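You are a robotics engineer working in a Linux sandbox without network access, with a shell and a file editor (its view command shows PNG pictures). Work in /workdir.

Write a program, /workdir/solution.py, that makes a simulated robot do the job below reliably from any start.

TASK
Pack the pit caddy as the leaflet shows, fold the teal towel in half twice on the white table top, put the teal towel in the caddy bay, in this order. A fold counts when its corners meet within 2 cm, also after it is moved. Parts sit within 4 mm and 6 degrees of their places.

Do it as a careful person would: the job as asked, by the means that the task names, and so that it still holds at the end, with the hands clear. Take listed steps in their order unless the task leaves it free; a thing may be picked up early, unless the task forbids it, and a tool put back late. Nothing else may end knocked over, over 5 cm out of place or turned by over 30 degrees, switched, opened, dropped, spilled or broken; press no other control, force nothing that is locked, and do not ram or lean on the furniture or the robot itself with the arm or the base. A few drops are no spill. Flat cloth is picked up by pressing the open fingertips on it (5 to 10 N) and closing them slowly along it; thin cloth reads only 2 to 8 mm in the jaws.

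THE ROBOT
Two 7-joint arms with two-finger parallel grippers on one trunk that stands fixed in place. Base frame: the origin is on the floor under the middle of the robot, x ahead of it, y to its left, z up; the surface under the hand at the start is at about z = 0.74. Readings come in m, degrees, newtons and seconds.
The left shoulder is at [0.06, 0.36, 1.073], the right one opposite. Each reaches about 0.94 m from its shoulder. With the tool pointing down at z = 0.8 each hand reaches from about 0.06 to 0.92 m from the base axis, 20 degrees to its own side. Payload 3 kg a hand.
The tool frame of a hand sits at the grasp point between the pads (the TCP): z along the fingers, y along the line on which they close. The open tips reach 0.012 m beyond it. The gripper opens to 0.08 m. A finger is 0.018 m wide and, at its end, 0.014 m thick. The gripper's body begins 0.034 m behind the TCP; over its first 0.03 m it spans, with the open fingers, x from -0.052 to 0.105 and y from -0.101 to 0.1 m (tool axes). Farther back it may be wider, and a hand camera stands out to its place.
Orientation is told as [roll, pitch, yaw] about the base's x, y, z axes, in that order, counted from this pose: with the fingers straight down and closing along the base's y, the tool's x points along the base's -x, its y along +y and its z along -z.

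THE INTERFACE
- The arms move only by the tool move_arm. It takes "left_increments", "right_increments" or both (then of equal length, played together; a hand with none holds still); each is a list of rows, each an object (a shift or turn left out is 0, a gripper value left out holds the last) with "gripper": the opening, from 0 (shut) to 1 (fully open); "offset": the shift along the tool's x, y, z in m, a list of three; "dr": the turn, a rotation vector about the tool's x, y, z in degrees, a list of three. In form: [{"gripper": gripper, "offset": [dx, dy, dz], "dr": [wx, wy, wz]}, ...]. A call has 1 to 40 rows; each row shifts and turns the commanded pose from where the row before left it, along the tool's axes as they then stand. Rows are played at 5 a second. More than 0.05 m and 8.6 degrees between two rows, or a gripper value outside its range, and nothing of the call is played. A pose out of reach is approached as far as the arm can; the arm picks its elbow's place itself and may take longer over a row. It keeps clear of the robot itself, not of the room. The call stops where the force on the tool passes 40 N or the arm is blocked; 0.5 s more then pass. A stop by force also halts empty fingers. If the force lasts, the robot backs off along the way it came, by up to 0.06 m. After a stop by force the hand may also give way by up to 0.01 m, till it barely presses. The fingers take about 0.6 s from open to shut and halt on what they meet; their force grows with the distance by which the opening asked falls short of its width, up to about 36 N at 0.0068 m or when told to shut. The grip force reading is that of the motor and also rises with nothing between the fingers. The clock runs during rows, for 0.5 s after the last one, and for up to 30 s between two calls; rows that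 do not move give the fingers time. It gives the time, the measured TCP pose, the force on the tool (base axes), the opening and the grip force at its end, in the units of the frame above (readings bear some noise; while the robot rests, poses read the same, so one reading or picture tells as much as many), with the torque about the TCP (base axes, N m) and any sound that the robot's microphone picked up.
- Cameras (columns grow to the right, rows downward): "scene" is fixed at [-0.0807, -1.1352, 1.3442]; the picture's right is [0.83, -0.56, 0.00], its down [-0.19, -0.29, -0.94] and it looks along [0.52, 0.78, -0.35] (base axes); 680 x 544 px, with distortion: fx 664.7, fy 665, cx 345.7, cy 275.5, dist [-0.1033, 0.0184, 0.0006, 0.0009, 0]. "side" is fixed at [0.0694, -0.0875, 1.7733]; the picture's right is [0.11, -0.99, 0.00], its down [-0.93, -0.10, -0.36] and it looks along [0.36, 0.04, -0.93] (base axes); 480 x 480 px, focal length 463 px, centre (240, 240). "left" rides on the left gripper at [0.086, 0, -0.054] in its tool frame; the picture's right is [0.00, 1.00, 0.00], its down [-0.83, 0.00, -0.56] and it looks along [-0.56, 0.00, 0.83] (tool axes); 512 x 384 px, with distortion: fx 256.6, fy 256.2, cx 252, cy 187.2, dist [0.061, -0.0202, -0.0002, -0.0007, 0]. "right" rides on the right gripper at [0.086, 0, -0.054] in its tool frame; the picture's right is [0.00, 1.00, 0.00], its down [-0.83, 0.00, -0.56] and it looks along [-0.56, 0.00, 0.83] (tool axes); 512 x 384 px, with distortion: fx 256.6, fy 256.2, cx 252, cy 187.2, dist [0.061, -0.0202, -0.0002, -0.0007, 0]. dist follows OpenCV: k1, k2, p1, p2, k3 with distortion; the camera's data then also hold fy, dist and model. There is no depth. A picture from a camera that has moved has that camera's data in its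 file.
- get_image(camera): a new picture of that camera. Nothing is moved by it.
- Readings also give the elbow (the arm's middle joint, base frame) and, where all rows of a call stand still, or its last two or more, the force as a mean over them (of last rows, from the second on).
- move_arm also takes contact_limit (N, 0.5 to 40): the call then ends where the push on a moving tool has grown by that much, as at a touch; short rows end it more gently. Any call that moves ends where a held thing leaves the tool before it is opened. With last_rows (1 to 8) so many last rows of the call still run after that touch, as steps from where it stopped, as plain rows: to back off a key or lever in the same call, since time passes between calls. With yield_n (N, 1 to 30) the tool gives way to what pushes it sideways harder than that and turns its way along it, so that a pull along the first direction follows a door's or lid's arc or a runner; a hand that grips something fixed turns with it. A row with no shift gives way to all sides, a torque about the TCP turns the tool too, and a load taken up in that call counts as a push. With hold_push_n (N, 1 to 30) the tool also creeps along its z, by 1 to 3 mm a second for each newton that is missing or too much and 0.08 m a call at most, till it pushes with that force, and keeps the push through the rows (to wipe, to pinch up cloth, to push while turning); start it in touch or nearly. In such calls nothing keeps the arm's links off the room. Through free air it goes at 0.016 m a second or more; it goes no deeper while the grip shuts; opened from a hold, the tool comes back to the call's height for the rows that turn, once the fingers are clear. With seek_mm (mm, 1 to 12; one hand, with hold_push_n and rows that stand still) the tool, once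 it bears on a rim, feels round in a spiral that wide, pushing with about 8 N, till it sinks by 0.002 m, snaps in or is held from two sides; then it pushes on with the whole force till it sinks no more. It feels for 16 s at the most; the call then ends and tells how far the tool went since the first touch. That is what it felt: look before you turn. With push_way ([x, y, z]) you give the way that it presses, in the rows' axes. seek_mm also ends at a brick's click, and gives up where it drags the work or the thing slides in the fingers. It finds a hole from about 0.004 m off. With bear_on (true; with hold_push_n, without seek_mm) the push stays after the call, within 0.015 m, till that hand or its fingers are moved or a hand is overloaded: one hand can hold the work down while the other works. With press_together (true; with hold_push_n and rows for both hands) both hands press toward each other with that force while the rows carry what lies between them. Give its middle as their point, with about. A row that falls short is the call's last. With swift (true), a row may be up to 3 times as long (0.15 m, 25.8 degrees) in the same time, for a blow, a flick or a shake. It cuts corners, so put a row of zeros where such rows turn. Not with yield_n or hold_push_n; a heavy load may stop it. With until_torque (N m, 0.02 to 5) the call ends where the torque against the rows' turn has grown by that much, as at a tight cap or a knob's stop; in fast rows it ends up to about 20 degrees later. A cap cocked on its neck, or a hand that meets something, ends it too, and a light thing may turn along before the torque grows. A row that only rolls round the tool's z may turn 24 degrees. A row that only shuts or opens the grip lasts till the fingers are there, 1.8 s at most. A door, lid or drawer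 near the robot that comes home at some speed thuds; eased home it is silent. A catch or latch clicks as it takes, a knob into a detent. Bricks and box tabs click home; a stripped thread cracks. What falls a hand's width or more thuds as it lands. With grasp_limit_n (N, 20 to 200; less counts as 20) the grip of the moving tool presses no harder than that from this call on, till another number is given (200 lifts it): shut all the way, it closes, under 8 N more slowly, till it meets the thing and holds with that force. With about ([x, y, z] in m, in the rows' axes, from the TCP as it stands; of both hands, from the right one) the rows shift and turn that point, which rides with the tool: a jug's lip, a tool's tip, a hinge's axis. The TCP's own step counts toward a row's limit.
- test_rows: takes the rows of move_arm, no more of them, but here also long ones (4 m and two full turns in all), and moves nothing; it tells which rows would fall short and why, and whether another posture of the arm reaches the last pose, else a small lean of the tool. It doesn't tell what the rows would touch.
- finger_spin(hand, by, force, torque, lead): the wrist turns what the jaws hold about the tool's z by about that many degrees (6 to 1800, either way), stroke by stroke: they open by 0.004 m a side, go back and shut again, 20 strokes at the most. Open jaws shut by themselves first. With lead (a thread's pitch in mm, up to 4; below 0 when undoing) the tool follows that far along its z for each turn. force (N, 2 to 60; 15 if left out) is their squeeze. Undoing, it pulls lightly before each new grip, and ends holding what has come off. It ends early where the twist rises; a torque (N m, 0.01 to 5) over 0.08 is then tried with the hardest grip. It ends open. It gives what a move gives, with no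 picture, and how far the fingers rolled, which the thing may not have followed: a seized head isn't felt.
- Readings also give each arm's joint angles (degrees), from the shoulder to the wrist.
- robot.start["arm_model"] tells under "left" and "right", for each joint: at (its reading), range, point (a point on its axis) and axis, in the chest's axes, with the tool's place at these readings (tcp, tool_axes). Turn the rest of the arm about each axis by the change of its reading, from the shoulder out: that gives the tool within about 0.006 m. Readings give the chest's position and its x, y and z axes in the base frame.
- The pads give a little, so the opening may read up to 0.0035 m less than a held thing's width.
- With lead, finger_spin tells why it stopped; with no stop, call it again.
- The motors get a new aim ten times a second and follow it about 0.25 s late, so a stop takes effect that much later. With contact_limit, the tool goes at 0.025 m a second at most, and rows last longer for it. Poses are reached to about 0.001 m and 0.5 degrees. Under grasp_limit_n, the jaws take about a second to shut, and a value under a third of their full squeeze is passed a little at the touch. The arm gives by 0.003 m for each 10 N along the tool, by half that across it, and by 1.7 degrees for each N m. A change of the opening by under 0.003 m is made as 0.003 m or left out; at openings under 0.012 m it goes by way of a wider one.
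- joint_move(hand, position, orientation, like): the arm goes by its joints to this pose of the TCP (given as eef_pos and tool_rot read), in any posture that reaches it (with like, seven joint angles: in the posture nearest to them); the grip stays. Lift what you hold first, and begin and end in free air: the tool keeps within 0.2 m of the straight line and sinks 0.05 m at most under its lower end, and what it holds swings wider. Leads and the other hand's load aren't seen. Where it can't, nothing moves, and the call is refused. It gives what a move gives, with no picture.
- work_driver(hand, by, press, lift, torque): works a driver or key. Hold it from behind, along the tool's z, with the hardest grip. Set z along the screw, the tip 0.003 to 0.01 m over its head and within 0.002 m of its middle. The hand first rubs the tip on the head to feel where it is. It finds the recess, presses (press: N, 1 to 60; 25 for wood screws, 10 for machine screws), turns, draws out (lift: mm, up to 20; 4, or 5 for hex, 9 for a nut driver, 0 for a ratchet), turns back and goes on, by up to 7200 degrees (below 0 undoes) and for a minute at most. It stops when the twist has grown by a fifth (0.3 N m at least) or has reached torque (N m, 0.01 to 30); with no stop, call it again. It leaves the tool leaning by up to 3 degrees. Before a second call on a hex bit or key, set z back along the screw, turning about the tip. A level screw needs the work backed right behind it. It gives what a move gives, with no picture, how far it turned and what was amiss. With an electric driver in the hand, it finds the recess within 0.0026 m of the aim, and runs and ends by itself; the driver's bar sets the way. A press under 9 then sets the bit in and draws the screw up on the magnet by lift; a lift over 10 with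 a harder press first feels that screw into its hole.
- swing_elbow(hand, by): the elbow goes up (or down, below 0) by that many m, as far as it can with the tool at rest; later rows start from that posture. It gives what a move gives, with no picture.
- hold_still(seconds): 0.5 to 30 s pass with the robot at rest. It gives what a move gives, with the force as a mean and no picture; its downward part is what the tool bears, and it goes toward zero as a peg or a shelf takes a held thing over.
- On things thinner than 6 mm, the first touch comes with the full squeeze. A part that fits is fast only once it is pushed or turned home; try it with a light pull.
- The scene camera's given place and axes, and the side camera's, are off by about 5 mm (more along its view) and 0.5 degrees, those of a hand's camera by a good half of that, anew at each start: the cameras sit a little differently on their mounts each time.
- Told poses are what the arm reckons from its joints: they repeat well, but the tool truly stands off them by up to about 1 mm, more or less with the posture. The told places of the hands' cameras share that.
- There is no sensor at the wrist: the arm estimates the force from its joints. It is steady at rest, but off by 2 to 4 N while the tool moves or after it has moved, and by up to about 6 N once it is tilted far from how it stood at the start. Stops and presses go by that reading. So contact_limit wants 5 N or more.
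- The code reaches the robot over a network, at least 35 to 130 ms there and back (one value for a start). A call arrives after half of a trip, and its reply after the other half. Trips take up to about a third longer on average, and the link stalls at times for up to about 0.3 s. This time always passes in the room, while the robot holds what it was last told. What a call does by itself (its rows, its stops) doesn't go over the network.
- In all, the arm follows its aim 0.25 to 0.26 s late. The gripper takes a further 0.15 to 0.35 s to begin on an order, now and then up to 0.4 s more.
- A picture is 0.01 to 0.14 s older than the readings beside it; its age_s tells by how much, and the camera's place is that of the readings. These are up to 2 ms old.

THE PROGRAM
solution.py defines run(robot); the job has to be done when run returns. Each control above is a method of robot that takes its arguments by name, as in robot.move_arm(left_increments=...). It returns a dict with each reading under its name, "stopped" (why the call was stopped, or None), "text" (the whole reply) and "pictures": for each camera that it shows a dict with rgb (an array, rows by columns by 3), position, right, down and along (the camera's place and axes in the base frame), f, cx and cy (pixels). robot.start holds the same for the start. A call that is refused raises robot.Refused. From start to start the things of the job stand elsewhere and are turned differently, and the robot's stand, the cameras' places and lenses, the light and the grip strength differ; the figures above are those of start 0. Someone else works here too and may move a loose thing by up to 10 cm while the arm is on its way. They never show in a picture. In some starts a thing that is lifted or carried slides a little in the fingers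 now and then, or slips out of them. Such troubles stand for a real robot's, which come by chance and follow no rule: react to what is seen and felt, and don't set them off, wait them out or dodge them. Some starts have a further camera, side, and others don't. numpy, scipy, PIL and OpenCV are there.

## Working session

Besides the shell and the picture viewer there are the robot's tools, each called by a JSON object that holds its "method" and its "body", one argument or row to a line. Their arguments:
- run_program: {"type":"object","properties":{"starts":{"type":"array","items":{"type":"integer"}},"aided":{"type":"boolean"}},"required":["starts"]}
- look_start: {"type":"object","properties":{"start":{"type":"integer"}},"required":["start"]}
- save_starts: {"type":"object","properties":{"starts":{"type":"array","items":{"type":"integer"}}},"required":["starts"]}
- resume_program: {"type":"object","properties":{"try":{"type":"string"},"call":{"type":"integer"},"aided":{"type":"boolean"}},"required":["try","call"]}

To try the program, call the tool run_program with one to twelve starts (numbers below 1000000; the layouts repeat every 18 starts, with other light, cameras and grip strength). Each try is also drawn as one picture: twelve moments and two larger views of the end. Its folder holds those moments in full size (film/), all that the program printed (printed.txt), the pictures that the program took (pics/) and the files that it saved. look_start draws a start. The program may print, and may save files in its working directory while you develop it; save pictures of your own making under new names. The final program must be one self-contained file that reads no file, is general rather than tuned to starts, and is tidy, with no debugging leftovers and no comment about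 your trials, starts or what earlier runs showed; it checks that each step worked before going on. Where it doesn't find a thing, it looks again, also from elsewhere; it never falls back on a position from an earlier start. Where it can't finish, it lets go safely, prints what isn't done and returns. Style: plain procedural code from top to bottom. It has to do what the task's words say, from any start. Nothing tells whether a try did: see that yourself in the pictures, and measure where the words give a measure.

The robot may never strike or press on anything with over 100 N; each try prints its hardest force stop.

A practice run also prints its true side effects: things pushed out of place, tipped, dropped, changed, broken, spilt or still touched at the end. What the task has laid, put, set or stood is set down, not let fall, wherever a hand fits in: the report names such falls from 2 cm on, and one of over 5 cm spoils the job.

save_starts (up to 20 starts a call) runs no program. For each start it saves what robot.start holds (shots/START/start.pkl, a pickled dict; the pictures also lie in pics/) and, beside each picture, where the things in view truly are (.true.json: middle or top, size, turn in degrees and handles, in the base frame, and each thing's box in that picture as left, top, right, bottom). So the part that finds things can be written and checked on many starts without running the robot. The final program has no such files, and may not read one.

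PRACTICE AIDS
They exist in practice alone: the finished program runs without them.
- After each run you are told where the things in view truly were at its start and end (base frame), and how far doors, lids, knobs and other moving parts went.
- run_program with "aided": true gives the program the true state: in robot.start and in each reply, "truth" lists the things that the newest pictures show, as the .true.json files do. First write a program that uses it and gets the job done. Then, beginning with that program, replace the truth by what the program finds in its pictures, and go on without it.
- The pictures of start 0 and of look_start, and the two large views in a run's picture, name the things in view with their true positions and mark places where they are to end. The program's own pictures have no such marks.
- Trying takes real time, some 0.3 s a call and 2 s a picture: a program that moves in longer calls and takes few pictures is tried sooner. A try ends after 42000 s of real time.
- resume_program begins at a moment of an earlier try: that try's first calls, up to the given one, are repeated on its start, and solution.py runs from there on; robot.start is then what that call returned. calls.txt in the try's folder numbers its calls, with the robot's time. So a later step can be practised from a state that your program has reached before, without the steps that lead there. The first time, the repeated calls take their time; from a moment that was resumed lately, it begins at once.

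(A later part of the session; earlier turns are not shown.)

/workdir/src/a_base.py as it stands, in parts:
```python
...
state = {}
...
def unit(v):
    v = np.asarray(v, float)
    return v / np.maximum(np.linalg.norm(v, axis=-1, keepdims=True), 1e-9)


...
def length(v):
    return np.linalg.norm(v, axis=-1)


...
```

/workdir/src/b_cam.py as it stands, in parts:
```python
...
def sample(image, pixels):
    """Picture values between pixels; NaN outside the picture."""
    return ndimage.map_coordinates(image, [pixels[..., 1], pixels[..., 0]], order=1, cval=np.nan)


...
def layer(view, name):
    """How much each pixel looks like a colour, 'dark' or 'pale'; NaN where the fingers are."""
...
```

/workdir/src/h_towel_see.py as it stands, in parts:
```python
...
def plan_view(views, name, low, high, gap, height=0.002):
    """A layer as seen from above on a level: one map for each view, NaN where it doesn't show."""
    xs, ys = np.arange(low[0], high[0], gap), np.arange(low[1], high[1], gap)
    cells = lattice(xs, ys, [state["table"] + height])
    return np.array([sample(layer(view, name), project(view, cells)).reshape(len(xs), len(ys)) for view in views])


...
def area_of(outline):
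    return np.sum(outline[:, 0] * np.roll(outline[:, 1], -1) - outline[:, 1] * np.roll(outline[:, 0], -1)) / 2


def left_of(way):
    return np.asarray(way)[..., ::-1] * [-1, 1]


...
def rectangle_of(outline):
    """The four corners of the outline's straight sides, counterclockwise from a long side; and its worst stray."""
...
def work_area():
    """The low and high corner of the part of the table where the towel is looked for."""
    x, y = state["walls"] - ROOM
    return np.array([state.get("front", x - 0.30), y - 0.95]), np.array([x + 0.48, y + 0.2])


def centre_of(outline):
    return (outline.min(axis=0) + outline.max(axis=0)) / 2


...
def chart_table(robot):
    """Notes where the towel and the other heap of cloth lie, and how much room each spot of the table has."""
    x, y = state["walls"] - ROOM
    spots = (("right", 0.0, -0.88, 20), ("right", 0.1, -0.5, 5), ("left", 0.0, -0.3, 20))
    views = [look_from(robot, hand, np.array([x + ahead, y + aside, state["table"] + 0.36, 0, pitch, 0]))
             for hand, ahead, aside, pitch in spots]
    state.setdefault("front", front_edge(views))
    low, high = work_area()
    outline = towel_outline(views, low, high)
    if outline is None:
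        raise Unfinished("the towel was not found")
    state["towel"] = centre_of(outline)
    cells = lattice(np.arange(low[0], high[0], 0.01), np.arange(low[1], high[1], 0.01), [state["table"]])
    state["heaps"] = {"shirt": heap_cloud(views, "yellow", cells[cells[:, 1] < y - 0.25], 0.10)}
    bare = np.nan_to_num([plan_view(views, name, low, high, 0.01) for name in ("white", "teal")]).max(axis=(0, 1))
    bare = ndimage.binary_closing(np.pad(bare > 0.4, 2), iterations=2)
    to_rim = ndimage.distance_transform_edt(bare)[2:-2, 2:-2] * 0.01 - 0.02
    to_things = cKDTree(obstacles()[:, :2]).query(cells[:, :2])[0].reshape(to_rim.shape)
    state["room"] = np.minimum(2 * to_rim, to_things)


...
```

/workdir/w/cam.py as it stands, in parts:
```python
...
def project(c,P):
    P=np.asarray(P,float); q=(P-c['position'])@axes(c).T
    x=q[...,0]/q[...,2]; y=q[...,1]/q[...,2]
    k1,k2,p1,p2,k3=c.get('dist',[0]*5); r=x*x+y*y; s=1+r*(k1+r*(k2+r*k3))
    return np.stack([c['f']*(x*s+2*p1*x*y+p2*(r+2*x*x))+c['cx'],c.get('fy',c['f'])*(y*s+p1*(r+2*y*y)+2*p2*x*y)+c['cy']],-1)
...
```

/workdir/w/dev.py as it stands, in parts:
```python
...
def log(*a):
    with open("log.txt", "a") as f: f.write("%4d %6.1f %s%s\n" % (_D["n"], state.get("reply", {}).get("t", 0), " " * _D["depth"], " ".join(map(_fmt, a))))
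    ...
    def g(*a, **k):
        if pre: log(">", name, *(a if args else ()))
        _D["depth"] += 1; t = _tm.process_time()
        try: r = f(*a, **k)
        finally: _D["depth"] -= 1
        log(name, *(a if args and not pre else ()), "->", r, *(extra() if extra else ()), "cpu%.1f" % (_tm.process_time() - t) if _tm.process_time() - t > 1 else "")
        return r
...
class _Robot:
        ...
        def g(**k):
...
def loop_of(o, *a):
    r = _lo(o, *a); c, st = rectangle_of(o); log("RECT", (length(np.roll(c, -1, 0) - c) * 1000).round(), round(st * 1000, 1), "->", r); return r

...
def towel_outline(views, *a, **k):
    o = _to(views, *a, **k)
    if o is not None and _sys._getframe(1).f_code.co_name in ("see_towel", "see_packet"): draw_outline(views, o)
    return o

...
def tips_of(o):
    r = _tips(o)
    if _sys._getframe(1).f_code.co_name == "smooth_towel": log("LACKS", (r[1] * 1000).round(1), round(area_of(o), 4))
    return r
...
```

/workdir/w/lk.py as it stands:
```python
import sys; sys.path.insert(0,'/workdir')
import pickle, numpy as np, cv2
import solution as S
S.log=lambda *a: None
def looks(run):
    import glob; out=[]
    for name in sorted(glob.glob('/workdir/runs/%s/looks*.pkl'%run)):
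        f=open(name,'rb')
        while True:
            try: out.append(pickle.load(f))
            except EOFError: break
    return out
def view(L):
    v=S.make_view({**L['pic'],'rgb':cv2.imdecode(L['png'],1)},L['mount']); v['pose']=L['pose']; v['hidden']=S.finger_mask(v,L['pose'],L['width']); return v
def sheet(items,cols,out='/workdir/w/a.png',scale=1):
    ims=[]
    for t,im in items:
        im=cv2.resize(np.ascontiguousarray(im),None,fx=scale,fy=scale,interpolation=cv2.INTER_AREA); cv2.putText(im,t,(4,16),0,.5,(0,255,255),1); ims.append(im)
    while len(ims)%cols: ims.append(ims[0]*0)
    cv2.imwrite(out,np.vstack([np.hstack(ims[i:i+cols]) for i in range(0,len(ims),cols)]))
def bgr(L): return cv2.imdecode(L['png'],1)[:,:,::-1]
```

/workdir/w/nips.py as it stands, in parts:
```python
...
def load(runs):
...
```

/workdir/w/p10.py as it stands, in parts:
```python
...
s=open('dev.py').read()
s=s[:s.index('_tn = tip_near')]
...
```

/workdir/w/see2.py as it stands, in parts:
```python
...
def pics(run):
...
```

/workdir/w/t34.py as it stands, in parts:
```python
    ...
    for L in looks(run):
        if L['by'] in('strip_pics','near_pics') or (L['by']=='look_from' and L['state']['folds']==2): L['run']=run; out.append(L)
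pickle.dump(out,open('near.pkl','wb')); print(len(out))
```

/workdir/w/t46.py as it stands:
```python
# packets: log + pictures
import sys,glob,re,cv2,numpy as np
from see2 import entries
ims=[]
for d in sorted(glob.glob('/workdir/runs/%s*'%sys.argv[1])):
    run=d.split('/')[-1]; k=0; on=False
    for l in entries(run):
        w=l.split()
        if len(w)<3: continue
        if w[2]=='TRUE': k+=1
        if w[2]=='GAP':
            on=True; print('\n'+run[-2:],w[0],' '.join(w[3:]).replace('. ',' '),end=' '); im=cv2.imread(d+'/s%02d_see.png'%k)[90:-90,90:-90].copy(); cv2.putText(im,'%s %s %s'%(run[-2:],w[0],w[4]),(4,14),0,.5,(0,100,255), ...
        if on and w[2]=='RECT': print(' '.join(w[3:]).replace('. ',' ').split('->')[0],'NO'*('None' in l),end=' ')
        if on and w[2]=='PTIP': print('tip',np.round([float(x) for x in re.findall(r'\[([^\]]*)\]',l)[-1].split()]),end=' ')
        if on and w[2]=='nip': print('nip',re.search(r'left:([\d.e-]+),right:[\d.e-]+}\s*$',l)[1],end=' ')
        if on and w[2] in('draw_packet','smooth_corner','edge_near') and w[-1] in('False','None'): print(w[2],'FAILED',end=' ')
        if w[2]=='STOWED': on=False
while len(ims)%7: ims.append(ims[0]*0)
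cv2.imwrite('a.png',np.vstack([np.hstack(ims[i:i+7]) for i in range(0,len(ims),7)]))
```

View /workdir/w/a.png

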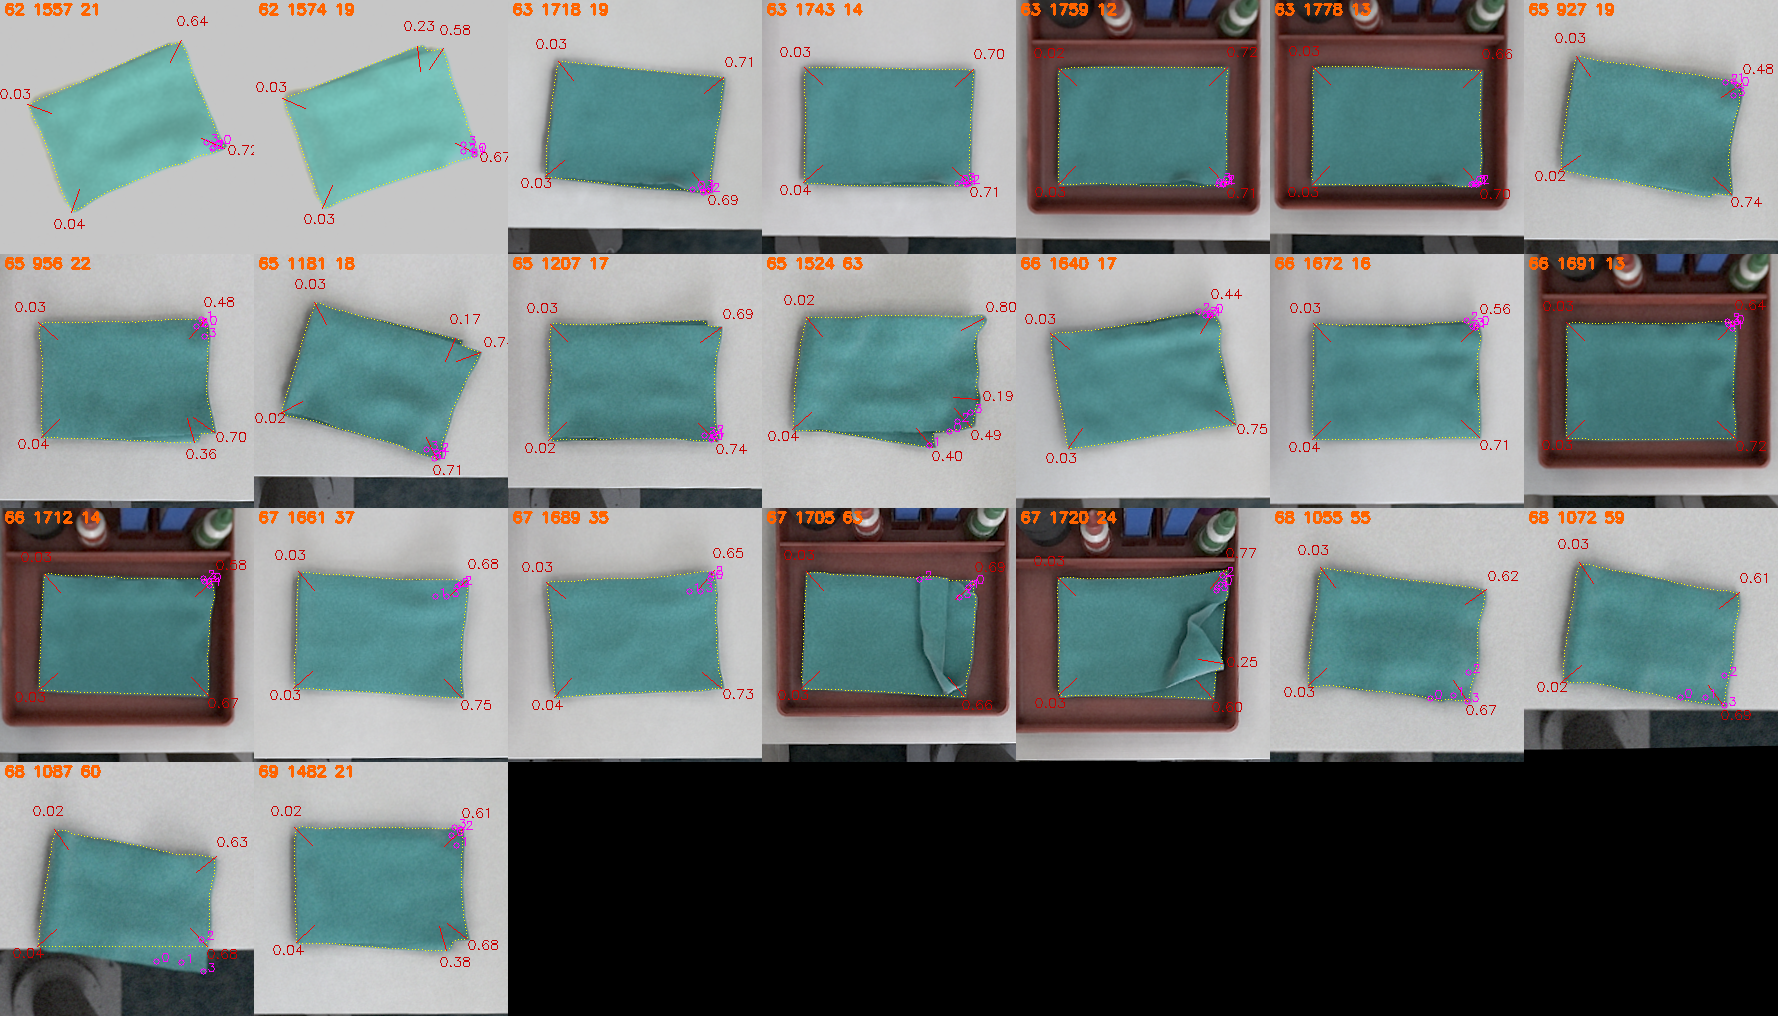

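```bash
cd /workdir/w; grep -l outl.pkl *.py; cat > mine.py <<'EOF'
# dataset of all see_towel views: run, n, outline, truth, way, folds, plan images
from lk import *
import glob,os
def data(prefix):
    name='/workdir/w/see_%s.pkl'%prefix
    if os.path.exists(name): return pickle.load(open(name,'rb'))
    out=[]
    for d in sorted(glob.glob('/workdir/runs/%s_*'%prefix)):
        run=d.split('/')[-1]; Ls=[L for L in looks(run) if L['by'] in('<listcomp>','see_towel')]
        if not Ls: continue
        st=pickle.load(open(d+'/state.pkl','rb'))
        for a,b in zip(Ls[::2],Ls[1::2]):
            S.state.update(st); S.state.update(b['state']); vs=[view(a),view(b)]; o=S.towel_outline(vs,*S.work_area())
            t=[t for t in (b['truth'] or []) if 'towel' in t['name']]
            if o is None or not t: continue
            lo=o.min(0)-.03; hi=o.max(0)+.03
            out.append(dict(run=run,n=b['n'],o=o,tc=np.array(t[0]['own_corners']),way=b['state']['way'],folds=b['state']['folds'],lo=lo,at=[v['at'] for v in vs],
                bright=S.plan_view(vs,'bright',lo,hi,.001).astype(np.float16) if b['state']['folds'] else None,teal=S.plan_view(vs,'teal',lo,hi,.001).astype(np.float16) if b['state']['folds'] else None))
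    pickle.dump(out,open(name,'wb')); return out
if __name__=='__main__':
    import sys
    print(len(data(sys.argv[1])))
EOF
(python3 mine.py 096; python3 mine.py 101) & python3 mine.py 097; wait; cat > t47.py <<'EOF'
from mine import *
import sys
for p in sys.argv[1:]:
    D=data(p)
    for a,b in zip(D,D[1:]):
        if a['run']==b['run'] and b['folds']==1 and a['folds']==0:
            tc=b['tc']; g=1000*S.length(tc[[0,2]]-tc[[1,3]]); w=a['way'] if a['way'] is not None else np.zeros(2)
            h=a['tc'][[0,3],:2].mean(0)-a['tc'][[1,2],:2].mean(0); held=S.unit(h)@w; bottom=S.unit(h)@b['way']
            print(a['run'][-10:],b['n'],'gap',g.round(),'lack',(S.tips_of(a['o'])[1]*1000).round(),'area',round(S.area_of(a['o'])*1000),'short-edge lay' if abs(held)<.6 else 'held at bottom' if held*bottom>0 else 'held on top', 'bottom short by',(np.sign(bottom)*(tc[[0,3],:2]-tc[[1,2],:2])@b['way']*1000).round())
EOF
python3 t47.py 096 097 101
```

```text
292
316
329
96_start38 646 gap [ 6. 13.] lack [14.  4.  9. 14.] area 102 held at bottom bottom short by [6. 5.]
96_start39 498 gap [9. 9.] lack [11. 13.  6.  3.] area 102 held at bottom bottom short by [5. 3.]
96_start39 854 gap [ 7. 15.] lack [ 8. 10. 10.  5.] area 100 held at bottom bottom short by [1. 3.]
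96_start40 495 gap [ 6. 17.] lack [2. 6. 6. 5.] area 102 held at bottom bottom short by [ 5. 12.]
96_start40 650 gap [19. 31.] lack [41. 19. 19. 41.] area 91 held on top bottom short by [-13.   2.]
96_start40 801 gap [17. 14.] lack [45. 23. 23. 45.] area 89 held on top bottom short by [14.  2.]
96_start41 486 gap [9. 4.] lack [5. 0. 3. 7.] area 104 held on top bottom short by [7. 3.]
96_start42 780 gap [12.  4.] lack [ 6. 11.  1. 15.] area 103 short-edge lay bottom short by [4. 4.]
96_start42 1002 gap [ 8. 12.] lack [ 2. 10.  9. 15.] area 104 short-edge lay bottom short by [6. 7.]
96_start43 674 gap [30.  5.] lack [2. 3. 9. 6.] area 104 held at bottom bottom short by [23.  5.]
96_start43 1026 gap [35. 53.] lack [2. 3. 7. 2.] area 103 held on top bottom short by [14. 51.]
96_start43 1078 gap [32.  8.] lack [1. 4. 7. 3.] area 105 held on top bottom short by [26.  7.]
96_start43 1256 gap [25. 12.] lack [11. 67. 67. 16.] area 86 held at bottom bottom short by [19. 10.]
96_start44 688 gap [ 6. 19.] lack [4. 9. 9. 5.] area 101 held at bottom bottom short by [ 2. 16.]
96_start44 797 gap [19.  5.] lack [39. 20. 20. 39.] area 92 held at bottom bottom short by [11.  5.]
96_start45 455 gap [9. 8.] lack [5. 4. 9. 9.] area 101 held at bottom bottom short by [7. 6.]
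96_start45 696 gap [23. 27.] lack [7. 1. 1. 1.] area 103 held at bottom bottom short by [ -2. -24.]
96_start45 815 gap [10. 11.] lack [ 5. 32. 32.  4.] area 97 held at bottom bottom short by [6. 7.]
96_start46 523 gap [11.  9.] lack [9. 7. 4. 4.] area 102 held at bottom bottom short by [5. 5.]
96_start46 835 gap [7. 9.] lack [8. 4. 6. 4.] area 102 short-edge lay bottom short by [ 3. -8.]
96_start48 621 gap [ 5. 21.] lack [15. 15.  4. 15.] area 100 held on top bottom short by [ 4. -9.]
96_start48 1147 gap [ 4. 15.] lack [29. 29. 29. 29.] area 92 held on top bottom short by [3. 6.]
96_start48 1200 gap [ 5. 37.] lack [13.  5.  8. 12.] area 100 held on top bottom short by [ 4. 32.]
96_start49 1002 gap [22. 16.] lack [25. 37. 37. 25.] area 90 held at bottom bottom short by [  4. -13.]
97_start50 556 gap [ 8. 18.] lack [14. 32. 32.  4.] area 97 held at bottom bottom short by [5. 3.]
97_start50 814 gap [22. 13.] lack [29. 45. 45. 29.] area 88 held at bottom bottom short by [0. 4.]
97_start51 566 gap [8. 3.] lack [14. 14. 10.  4.] area 99 held on top bottom short by [8. 2.]
97_start51 819 gap [33. 52.] lack [18. 27. 27. 18.] area 96 held on top bottom short by [-32. -43.]
97_start51 990 gap [26. 13.] lack [ 3. 29. 15.  6.] area 101 held on top bottom short by [-6.  4.]
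97_start52 681 gap [ 6. 10.] lack [29. 49. 49. 29.] area 89 held at bottom bottom short by [4. 4.]
97_start52 910 gap [21. 23.] lack [ 6. 15.  7. 10.] area 103 held on top bottom short by [-2. -3.]
97_start53 749 gap [10.  5.] lack [34.  8.  8. 34.] area 94 held on top bottom short by [6. 4.]
97_start53 993 gap [23.  9.] lack [28. 50. 50. 28.] area 88 held at bottom bottom short by [-1.  3.]
97_start54 940 gap [34. 19.] lack [6. 3. 7. 8.] area 102 held at bottom bottom short by [23.  3.]
97_start54 1237 gap [31. 15.] lack [ 4.  4. 11. 10.] area 102 held at bottom bottom short by [21.  3.]
97_start55 1082 gap [3. 3.] lack [7. 8. 8. 7.] area 99 held at bottom bottom short by [2. 1.]
97_start56 525 gap [4. 6.] lack [12.  8.  8. 12.] area 101 held at bottom bottom short by [3. 3.]
97_start56 788 gap [ 6. 31.] lack [ 6. 21. 21.  6.] area 99 held on top bottom short by [ 6. 27.]
97_start56 1141 gap [ 2. 21.] lack [23. 21. 21. 23.] area 94 held at bottom bottom short by [0. 7.]
97_start57 689 gap [ 3. 36.] lack [66. 30. 30. 66.] area 83 held at bottom bottom short by [ 1. 25.]
97_start57 1099 gap [42. 36.] lack [ 6.  7. 22.  7.] area 102 held at bottom bottom short by [13. 27.]
97_start58 537 gap [ 6. 21.] lack [18. 45. 45. 15.] area 89 held on top bottom short by [ 6. -2.]
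97_start58 825 gap [ 9. 10.] lack [10.  9.  7. 10.] area 101 held on top bottom short by [5. 1.]
97_start58 1103 gap [ 9. 28.] lack [12. 16. 16. 11.] area 97 held on top bottom short by [ 5. -4.]
97_start59 580 gap [ 6. 17.] lack [ 6.  7. 19.  1.] area 103 held at bottom bottom short by [ 6. 11.]
97_start60 790 gap [15.  4.] lack [5. 7. 7. 3.] area 101 held at bottom bottom short by [-14.   4.]
97_start60 852 gap [43. 38.] lack [16. 26. 26. 16.] area 95 held at bottom bottom short by [43. 38.]
97_start60 910 gap [43. 49.] lack [12. 29. 29. 12.] area 93 held at bottom bottom short by [42. 49.]
97_start60 1062 gap [18. 12.] lack [1. 3. 9. 9.] area 100 held at bottom bottom short by [11.  0.]
01_start62 925 gap [ 4. 11.] lack [2. 3. 4. 2.] area 101 short-edge lay bottom short by [3. 6.]
01_start62 1531 gap [ 7. 19.] lack [4. 2. 2. 4.] area 102 held at bottom bottom short by [3. 3.]
01_start63 753 gap [37.  3.] lack [5. 6. 2. 1.] area 105 held at bottom bottom short by [37.  1.]
01_start63 1689 gap [21. 10.] lack [3. 3. 4. 2.] area 103 held at bottom bottom short by [-9.  2.]
01_start64 678 gap [77.  7.] lack [1. 3. 3. 3.] area 100 short-edge lay bottom short by [72.  6.]
01_start64 1215 gap [14.  5.] lack [3. 3. 1. 1.] area 103 held at bottom bottom short by [-2.  1.]
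01_start64 1475 gap [ 2. 13.] lack [6. 1. 2. 4.] area 102 held at bottom bottom short by [ 1. 11.]
01_start65 902 gap [ 2. 12.] lack [7. 7. 8. 8.] area 99 held at bottom bottom short by [2. 8.]
01_start65 1155 gap [5. 8.] lack [7. 3. 3. 7.] area 102 held at bottom bottom short by [2. 3.]
01_start65 1497 gap [ 9. 17.] lack [5. 1. 6. 5.] area 100 held at bottom bottom short by [8. 2.]
01_start66 1607 gap [4. 8.] lack [4. 4. 4. 4.] area 101 held on top bottom short by [3. 8.]
01_start67 1636 gap [24. 20.] lack [5. 7. 4. 5.] area 104 held at bottom bottom short by [-10.  13.]
01_start68 638 gap [44. 40.] lack [2. 7. 6. 6.] area 101 held at bottom bottom short by [43. 38.]
01_start68 775 gap [20. 12.] lack [5. 6. 6. 5.] area 100 held at bottom bottom short by [-5.  6.]
01_start68 1022 gap [40. 39.] lack [2. 1. 5. 5.] area 102 held at bottom bottom short by [39. 39.]
01_start69 1457 gap [9. 9.] lack [0. 1. 7. 3.] area 104 held on top bottom short by [5. 7.]
```

```bash
cd /workdir/w && cat > t48.py <<'EOF'
from mine import *
import sys
items=[]
for p in ('096','097','101'):
    D=data(p)
    for a,b in zip(D,D[1:]):
        if a['run']==b['run'] and b['folds']==1 and a['folds']==0:
            tc=b['tc']; w=b['way']; cs,stray=S.rectangle_of(b['o']); ok=S.loop_of(b['o'],w,*S.STRIP) is not None
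            for c in cs[np.argsort(cs@w)[:2]]:
                i=0 if S.length(tc[0,:2]-c)<S.length(tc[2,:2]-c) else 2; g=1000*S.length(tc[i]-tc[i+1])
                s=S.left_of(w)*np.sign(S.left_of(w)@(cs.mean(0)-c)); u=np.arange(-.015,.085,.001)
                P=(c+u[:,None,None]*w+u[None,:,None]*s-b['lo'])/.001
                k=int(np.argmin([S.length(at[:2]-c) for at in b['at']]))
                im=cv2.remap(np.nan_to_num(b['bright'][k].astype(np.float32)),P[...,1].astype(np.float32),P[...,0].astype(np.float32),cv2.INTER_LINEAR)
                im=np.log(cv2.GaussianBlur(im,(0,0),1)+1e-3); im=np.uint8(np.clip(128+(im-np.median(im[25:,25:]))*400,0,255)); im=cv2.cvtColor(im,cv2.COLOR_GRAY2BGR)
                for q in tc[i:i+2]: cv2.circle(im,(int((q[:2]-c)@s*1000+15),int((q[:2]-c)@w*1000+15)),2,(0,0,255),1)
                cv2.putText(im,'%d z%d'%(g,(tc[i:i+2,2].max()-.74)*1000),(28,11),0,.4,(255,0,0),1)
                if ok: items.append((g,im))
items.sort(key=lambda x:x[0]); ims=[cv2.resize(im,None,fx=1.2,fy=1.2) for _,im in items]; print(len(ims))
while len(ims)%14: ims.append(ims[0]*0)
cv2.imwrite('a.png',np.vstack([np.hstack(ims[i:i+14]) for i in range(0,len(ims),14)]))
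EOF
python3 t48.py
```

```text
108
```

View /workdir/w/a.png

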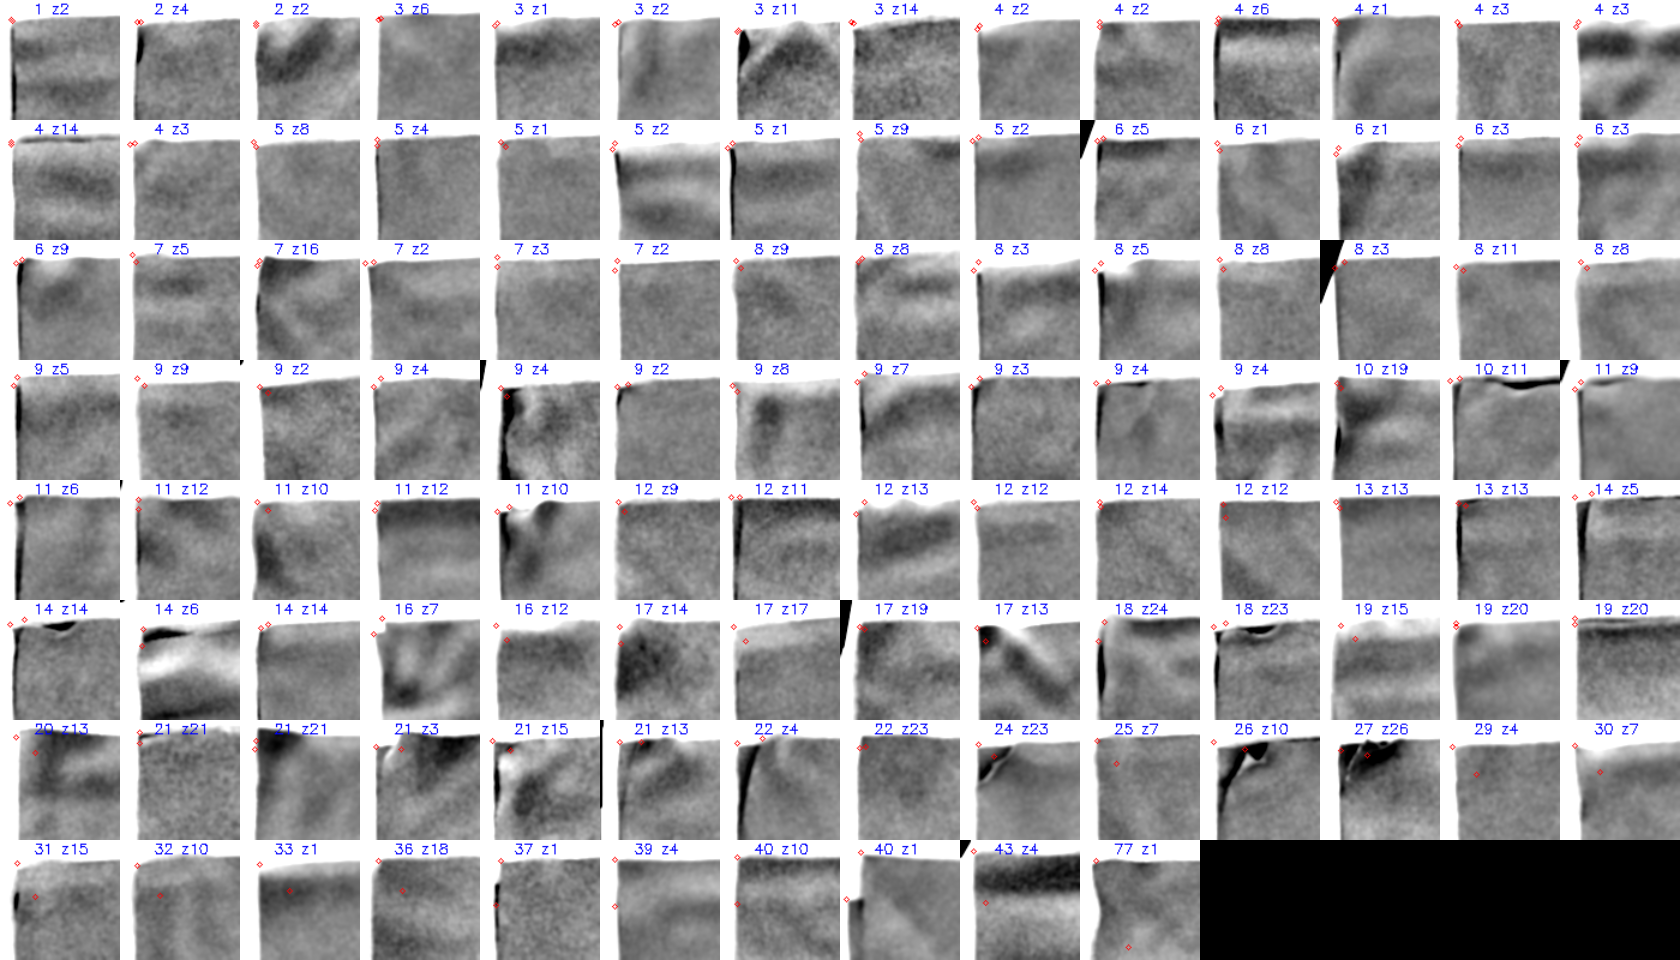

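```bash
cd /workdir/w; python3 seq.py 096 097 | sed -E 's/ (one|l|lost|h|[0-9]+)( (one|l|lost|h|[0-9]+))* / .. /g'; python3 t46.py 097 | grep -v "^$" | cut -c1-110
```

```text
096_start38 .. F(6,12) Xl[4.1,4.1] T21 T20 B13 | .. one
096_start39 .. F(8,8) Xr[2.7,4.2] giveup .. f! .. f! .. F(7,14) Xl[3.3,4.5] giveup .. 13
096_start40 .. F(5,16) Xl[3.7,4.0] giveup .. F(19,31) .. F(17,14) Xl[3.2,3.8] T25 T21 B9 | .. 45
096_start41 .. F(8,4) Xl[3.9,3.9] giveup .. f! .. f! .. one
096_start42 .. f! .. F giveup(261,225) .. F(11,4) .. f! .. F(8,11) Xl[4.4,3.6] T85 | .. 34
096_start43 .. F(29,5) Xl[4.1,4.8] T18 T17 B17 | .. F(35,53) .. F(32,8) Xl[3.7,3.7] T81 | .. F(25,12) Xl[3.7,5.1] T43 | 23
096_start44 .. F(6,18) x! .. F(19,5) Xl[4.5,10.4] T125 | .. 37
096_start45 .. F(9,8) Xl[4.0,4.0] T24 T24 B12 | .. F(22,27) .. F(9,11) Xr[4.2,4.8] T14 T15 B8 | .. l
096_start46 .. F(11,9) Xr[3.5,4.2] T13 T13 B73 | .. f! .. F giveup(271,256) F(7,9) Xr[4.2,4.5] giveup .. 36
096_start47 
096_start48 .. F(5,21) Xl[3.9,4.6] T26 T21 B15 | .. F(4,15) .. F(5,37) 34
096_start49 .. F(22,16) Xl[4.8,3.2] T53 | .. l
097_start50 .. F giveup(228,226) .. F(7,17) .. f! .. f! .. F(21,12) Xl[4.2,4.5] T17 T25 B22 | .. 32
097_start51 .. F(7,3) Xl[3.2,4.8] T14 T8 B6 | .. F(32,52) .. F(26,13) Xl[3.2,4.6] T41 | .. 30
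097_start52 .. F(5,10) Xr[4.5,4.2] T25 T21 B22 | .. f! .. F(20,23) .. 36
097_start53 .. F(9,5) Xl[3.2,4.3] giveup .. F giveup(145,142) .. F(22,9) Xl[4.1,4.6] T35 T20 B17 | .. 17
097_start54 .. F(33,18) Xl[3.9,3.9] T46 | .. F(30,14) Xl[3.3,4.5] giveup
097_start55 .. F(3,3) Xl[2.9,4.4] T18 T30 B34 | .. 35
097_start56 .. F(4,5) Xl[3.4,7.0] T12 T11 B9 | .. F(6,31) Xl[3.7,11.8] T145 | .. F(2,21) Xl[4.1,5.0] T30 T28 B27 |
097_start57 .. F(3,36) Xl[3.0,5.1] T28 T28 B26 | .. f! .. f! .. F(41,36) .. 35
097_start58 .. F(6,21) Xl[2.9,4.6] T19 T17 B12 | .. F(9,9) Xl[4.4,6.6] T26 T19 B12 | .. F(8,27) Xl[2.9,4.6] T26 T31 B35 | .. 28
097_start59 .. F(6,17) Xl[4.6,4.1] T26 T22 B65 | .. 31
097_start60 .. F(14,4) x! .. F(43,38) .. F(43,49) .. F(17,12) Xl[2.8,3.1] T69 | .. 29
097_start61 
50 855 table 17 [-5 1 2 3 -3 16 6 5 1 -4 -2 1.] [196 137 203 136.] 3.6   nip 0.0042 
50 881 table 25 [ -8 -0 6 7 -12 14 5 9 1 -4 3 2.] [196 139 202 137.] 4.1   nip 0.0059 
50 905 bay 22 [ -4 2 10 7 -12 17 2 6 5 -4 4 7.] [202 139 202 138.] 2.7   
51 592 table 14 [ 8 -1 1 -2 3 1 -6 -1 3 -1 -2 4.] [200 140 198 137.] 3   nip 0.004 
51 615 table 8 [ 4 -2 1 -3 3 1 -3 -0 4 2 -1 5.] [200 138 197 138.] 2.1   nip 0.0038 
51 639 bay 6 [ 1 -2 5 -2 2 6 -2 -1 8 2 1 10.] [203 140 202 140.] 2.3   
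51 1016 table 41 [ -7 6 4 22 9 4 -8 -10 24 -7 -5 1.] [199 149 205 138.] 8.3  NO 
52 717 table 25 [-3 -0 4 8 -4 1 -0 7 21 -6 -2 16.] [197 146 203 134.] 8  NO nip 0.0042 
52 741 table 21 [-3 2 6 5 1 1 3 3 22 -4 -5 17.] [199 139 198 135.] 3   nip 0.0039 
52 765 bay 22 [-1 3 12 0 2 6 2 -1 28 -1 -4 20.] [201 141 201 138.] 2   
53 1025 table 35 [ -5 -1 32 -7 -3 10 -12 2 10 23 2 13.] [197 142 202 138.] 3.6   nip 0.0043 
53 1045 table 20 [-1 -3 18 -3 -3 1 -8 4 2 11 1 2.] [197 143 199 138.] 3.7   nip 0.0043 
53 1071 bay 17 [ 2 -3 23 0 -4 7 -3 3 8 0 3 7.] [203 146 203 139.] 4.5   
54 967 table 46 [ -8 -3 13 3 29 7 -9 -10 7 14 -16 1.] [200 141 205 137.] 5.9  NO 
55 1112 table 18 [-3 -5 1 -2 -7 2 7 7 1 -2 6 1.] [202 145 199 137.] 8.2  NO nip 0.0048 
55 1138 table 30 [-2 1 1 -7 2 4 18 -7 9 -8 4 1.] [199 151 193 141.] 16.1  NO nip 0.0046 
55 1160 bay 34 [ -3 5 6 -5 8 10 12 -22 5 -5 9 5.] [200 161 207 136.] 15.8  NO 
56 558 table 12 [ 6 3 1 -3 6 1 -4 -4 3 1 -5 6.] [198 147 201 137.] 8.3  NO nip 0.0046 
56 586 table 11 [ 5 2 1 -4 5 1 -3 -4 3 1 -3 7.] [200 144 199 138.] 5.2  NO nip 0.004 
56 611 bay 9 [ 4 1 5 -1 4 5 -2 -4 8 -0 -2 11.] [203 144 203 139.] 3.8   
56 821 table 145 [-18 66 1 -2 -35 1 28 -71 4 -8 39 1.] [220 221 203 127.] 22  NO 
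56 1174 table 30 [ 1 -1 1 12 -4 1 -6 2 24 -7 3 1.] [199 139 201 137.] 4.1   nip 0.0046 
56 1205 table 28 [ 0 -1 1 7 -5 1 -2 4 26 -5 3 2.] [199 139 200 137.] 5  NO nip 0.0046 
56 1230 bay 27 [ 2 -3 7 1 -4 5 0 4 31 -4 2 9.] [202 142 203 138.] 3.4   
57 725 table 28 [ -8 7 14 -4 -1 16 4 8 1 8 -14 5.] [200 136 197 138.] 2.8   nip 0.0043 
57 750 table 28 [ -8 5 14 -4 -2 17 -0 7 1 12 -11 5.] [201 137 197 138.] 3.5   nip 0.0046 
57 774 bay 26 [ -4 9 17 -1 -5 22 -3 8 5 8 -12 10.] [203 140 203 139.] 2.5   
58 568 table 19 [ 6 -2 1 -6 10 1 -5 -3 1 6 -5 4.] [203 143 196 138.] 5.7  NO nip 0.0057 
58 588 table 17 [ 6 -3 1 -4 10 1 -4 -3 1 3 -5 3.] [202 142 198 138.] 4   nip 0.0035 
58 614 bay 12 [ 4 -2 5 -3 8 5 -2 -3 5 0 -2 7.] [204 143 201 138.] 3.4   
58 850 table 26 [-11 1 7 -3 2 1 -0 -4 1 14 1 1.] [200 140 194 137.] 4.4  NO nip 0.0046 
58 869 table 19 [-6 1 10 -3 1 1 -1 -2 1 10 -1 1.] [198 138 196 137.] 3.7   nip 0.0046 
58 893 bay 12 [-2 2 16 -1 0 8 0 -3 6 3 0 5.] [201 140 202 139.] 2.9   
58 1135 table 26 [ 1 -2 1 4 2 3 -12 -2 8 6 3 26.] [200 137 199 139.] 4.8  NO nip 0.0035 
58 1156 table 31 [ 0 -5 1 -2 -0 3 -8 -1 14 9 7 28.] [199 136 199 138.] 2.5   nip 0.0033 
58 1186 bay 35 [-2 -5 5 -5 -3 6 -6 -1 17 12 10 34.] [204 139 201 138.] 3.7   
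59 611 table 26 [-9 3 1 -3 3 4 15 -8 1 -3 3 1.] [203 142 200 137.] 7.1  NO nip 0.0039 
59 630 table 22 [-7 3 2 -1 3 5 12 -8 1 -4 2 1.] [201 142 199 137.] 7.6  NO nip 0.0046 
59 656 bay 65 [-16 -2 8 43 9 30 -9 -7 5 -17 -1 7.] [199 139 206 140.] 4.1   
60 1099 table 69 [-16 -6 14 -18 -11 1 -7 -7 1 41 25 2.] [211 166 200 140.] 26.1  NO 
```

```bash
cd /workdir/w; cat > t49.py <<'EOF'
from mine import *
from see2 import pics
D=data('101'); R=[]
for a,b in zip(D,D[1:]):
    if a['run']!=b['run']: continue
    tag=[t for k,n,t in pics(b['run']) if n==b['n']]
    if tag and tag[0]=='ssss':
        tips,l=S.tips_of(a['o']); d=b['tc']-a['tc']
        for k in range(4):
            j=S.length(tips-a['tc'][k,:2]).argmin(); R.append([S.length(tips[j]-a['tc'][k,:2])*1000,(a['tc'][k,2]-.74)*1000,(b['tc'][k,2]-.74)*1000,S.length(S.tips_of(b['o'])[0]-b['tc'][k,:2]).min()*1000,S.length(d[k,:2])*1000,S.length(S.centre_of(a['o'])-S.centre_of(b['o']))*1000])
R=np.array(R); print(len(R),'shift pct',np.percentile(R[:,5],[25,50,75,90]))
for lo,hi in((0,5),(5,10),(10,15),(15,25),(25,99)):
    for zl,zh in((0,5),(5,15),(15,99)):
        m=(R[:,0]>=lo)&(R[:,0]<hi)&(R[:,1]>=zl)&(R[:,1]<zh)
        if m.sum(): print('d',lo,hi,'z',zl,zh,m.sum(),'after z',np.percentile(R[m,2],[25,50,75]).round(),'d',np.percentile(R[m,3],[25,50,75,90]).round())
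EOF
python3 t49.py
```

```text
332 shift pct [ 3.4623  5.5415  9.8193 16.8051]
d 0 5 z 0 5 36 after z [1. 1. 1.] d [3. 4. 6. 9.]
d 0 5 z 5 15 39 after z [ 5.  7. 10.] d [2. 4. 5. 6.]
d 0 5 z 15 99 9 after z [10. 11. 13.] d [4. 5. 8. 9.]
d 5 10 z 0 5 28 after z [1. 1. 1.] d [ 6.  7.  9. 12.]
d 5 10 z 5 15 17 after z [4. 7. 9.] d [4. 5. 6. 8.]
d 5 10 z 15 99 13 after z [ 7. 14. 16.] d [ 5.  6.  8. 17.]
d 10 15 z 0 5 28 after z [1. 1. 1.] d [ 8. 11. 14. 16.]
d 10 15 z 5 15 15 after z [ 7.  8. 12.] d [ 2.  3. 12. 14.]
d 10 15 z 15 99 9 after z [11. 14. 19.] d [ 8.  9. 13. 18.]
d 15 25 z 0 5 33 after z [1. 1. 1.] d [14. 17. 23. 27.]
d 15 25 z 5 15 16 after z [ 6. 10. 12.] d [ 8. 14. 18. 20.]
d 15 25 z 15 99 15 after z [17. 20. 25.] d [10. 13. 18. 22.]
d 25 99 z 0 5 32 after z [1. 1. 3.] d [19. 28. 36. 45.]
d 25 99 z 5 15 19 after z [ 5. 12. 17.] d [12. 21. 34. 43.]
d 25 99 z 15 99 21 after z [ 2. 12. 20.] d [10. 25. 29. 34.]
```

```bash
cd /workdir/w && grep -h -A0 "DRAW\|GAP" ../runs/097_*/log.txt | awk '{printf "%s ", ($3=="DRAW"? "^"$4 : substr($4,1,1) $5)} ($4=="bay"){print ""}'; echo; diff <(sed -n '/^def fold_along/,/^def packet_lays/p' src_bak_096/j_fold.py) <(sed -n '/^def fold_along/,/^def packet_lays/p' ../src/j_fold.py); ls ../runs/097_start50 | grep -v png; sed -n '/^def fold_towel/,/^# ---/p' src_bak_096/j_fold.py; grep -l near.pkl *.py
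```

```text
t17  ^175  t25  ^85  b22 
 t14  ^175  t8  ^85  b6 
 t41  t25  ^175  t21  ^85  b22 
 t35  ^140  t20  ^85  b17 
 t46  t18  ^175  t30  ^85  b34 
 t12  ^175  t11  ^85  b9 
 t145  t30  ^140  t28  ^85  b27 
 t28  ^175  t28  ^85  b26 
 t19  ^160  t17  ^85  b12 
 t26  ^175  t19  ^85  b12 
 t26  ^160  t31  ^85  b35 
 t26  ^140  t22  ^85  b65 
 t69 
1,2c1,3
< def fold_along(robot, first, second):
<     """Folds the spread towel along its length, given the corners of a long side; False if the arms can't."""
---
> def fold_along(robot, corners):
>     """Folds the spread towel along its length, measured from the side that trailed; False if the arms can't."""
>     first, second = min(corners[:2], corners[2:], key=lambda side: side.sum(axis=0) @ state["way"])
32c33,36
<     if nip(robot, poses) and lift(robot, HANDS, 0.185):
---
>     nip(robot, poses)
>     missed = {hand: pose for hand, pose in poses.items() if not has_cloth(hand)}
>     leave_cloth(robot, list(missed), NIP_OPENING)
>     if take_cloth(robot, missed, []) and lift(robot, HANDS, 0.185):
calls.txt
film
log.txt
looks.pkl
looks1.pkl
pics
printed.txt
solution.py
state.pkl
def fold_towel(robot):
    """Spreads the towel till it lies flat and folds it twice, starting anew whenever a fold isn't neat."""
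    while state["rounds"] < MOST_ROUNDS:
        state["rounds"] += 1
        outline, corners = see_towel(robot)
        strip = loop_of(outline, state["way"], *STRIP) if state["folds"] == 1 else None
        edge = clean_edge(outline, state["way"])
        if not (strip and fold_across(robot, *strip) or edge and fold_along(robot, *edge)):
            hands, spacing, flaps = lift_towel(robot, outline, corners)
            if hands:
                lay_flat(robot, hands, spacing, flaps)
        if state["folds"] == 2:
            return
    raise Unfinished("the towel could not be folded neatly")


# ---------------------------------------------------------------- putting the towel away
t34.py
t35.py
```

```bash
cd /workdir/w && cat > t50.py <<'EOF'
from lk import *
import glob,os
def pdata(prefix):
    name='/workdir/w/pk_%s.pkl'%prefix
    if os.path.exists(name): return pickle.load(open(name,'rb'))
    out=[]
    for d in sorted(glob.glob('/workdir/runs/%s_*'%prefix)):
        run=d.split('/')[-1]
        for L in looks(run):
            if L['by'] in('look_from','see_packet') and L['state'].get('folds')==2:
                S.state.update(pickle.load(open(d+'/state.pkl','rb'))); S.state.update(L['state']); v=view(L); o=S.towel_outline([v],*S.work_area(),height=.004)
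                t=[t for t in (L['truth'] or []) if 'towel' in t['name']]
                if o is not None and t: out.append(dict(run=run,L=L,o=o,tc=np.array(t[0]['own_corners']),near=[]))
            elif L['by'] in('near_pics','corner_height') and out: out[-1]['near'].append(L)
    pickle.dump(out,open(name,'wb')); return out
if __name__=='__main__':
    items=[]
    for p in('096','097','101'):
        for e in pdata(p):
            S.state.update(e['L']['state']); cs,stray=S.rectangle_of(e['o']); tc=e['tc']; g=1000*S.length(tc[:,None]-tc).max(); w=S.state['way']
            if stray>.012: continue
            c=cs[S.length(cs-tc[:,:2].mean(0)).argmin()]; s=S.left_of(w)*np.sign(S.left_of(w)@(cs.mean(0)-c)); u=np.arange(-.015,.085,.001)
            P=c+u[:,None,None]*w+u[None,:,None]*s; P=np.dstack([P,np.full(P.shape[:2],.746)]); row=[]
            for L in [e['L']]+(e['near'][-1:] or [None]):
                if L is None: row.append(row[0]*0); continue
                v=view(L); im=np.nan_to_num(S.sample(S.layer(v,'bright'),S.project(v,P))).astype(np.float32)
                im=np.log(cv2.GaussianBlur(im,(0,0),.8)+1e-3); im=np.uint8(np.clip(128+(im-np.median(im[25:,25:]))*300,0,255)); row.append(cv2.cvtColor(im,cv2.COLOR_GRAY2BGR))
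            for q in tc: cv2.circle(row[0],(int((q[:2]-c)@s*1000+15),int((q[:2]-c)@w*1000+15)),1,(0,0,255),1)
            cv2.putText(row[0],'%d z%d'%(g,np.ptp(tc[:,2])*1000),(28,96),0,.4,(255,0,0),1); items.append((g,np.hstack(row)))
    items.sort(key=lambda x:x[0]); ims=[im for _,im in items]; print(len(ims))
    while len(ims)%9: ims.append(ims[0]*0)
    cv2.imwrite('a.png',np.vstack([np.hstack(ims[i:i+9]) for i in range(0,len(ims),9)]))
EOF
python3 t50.py
```

```text
81
```

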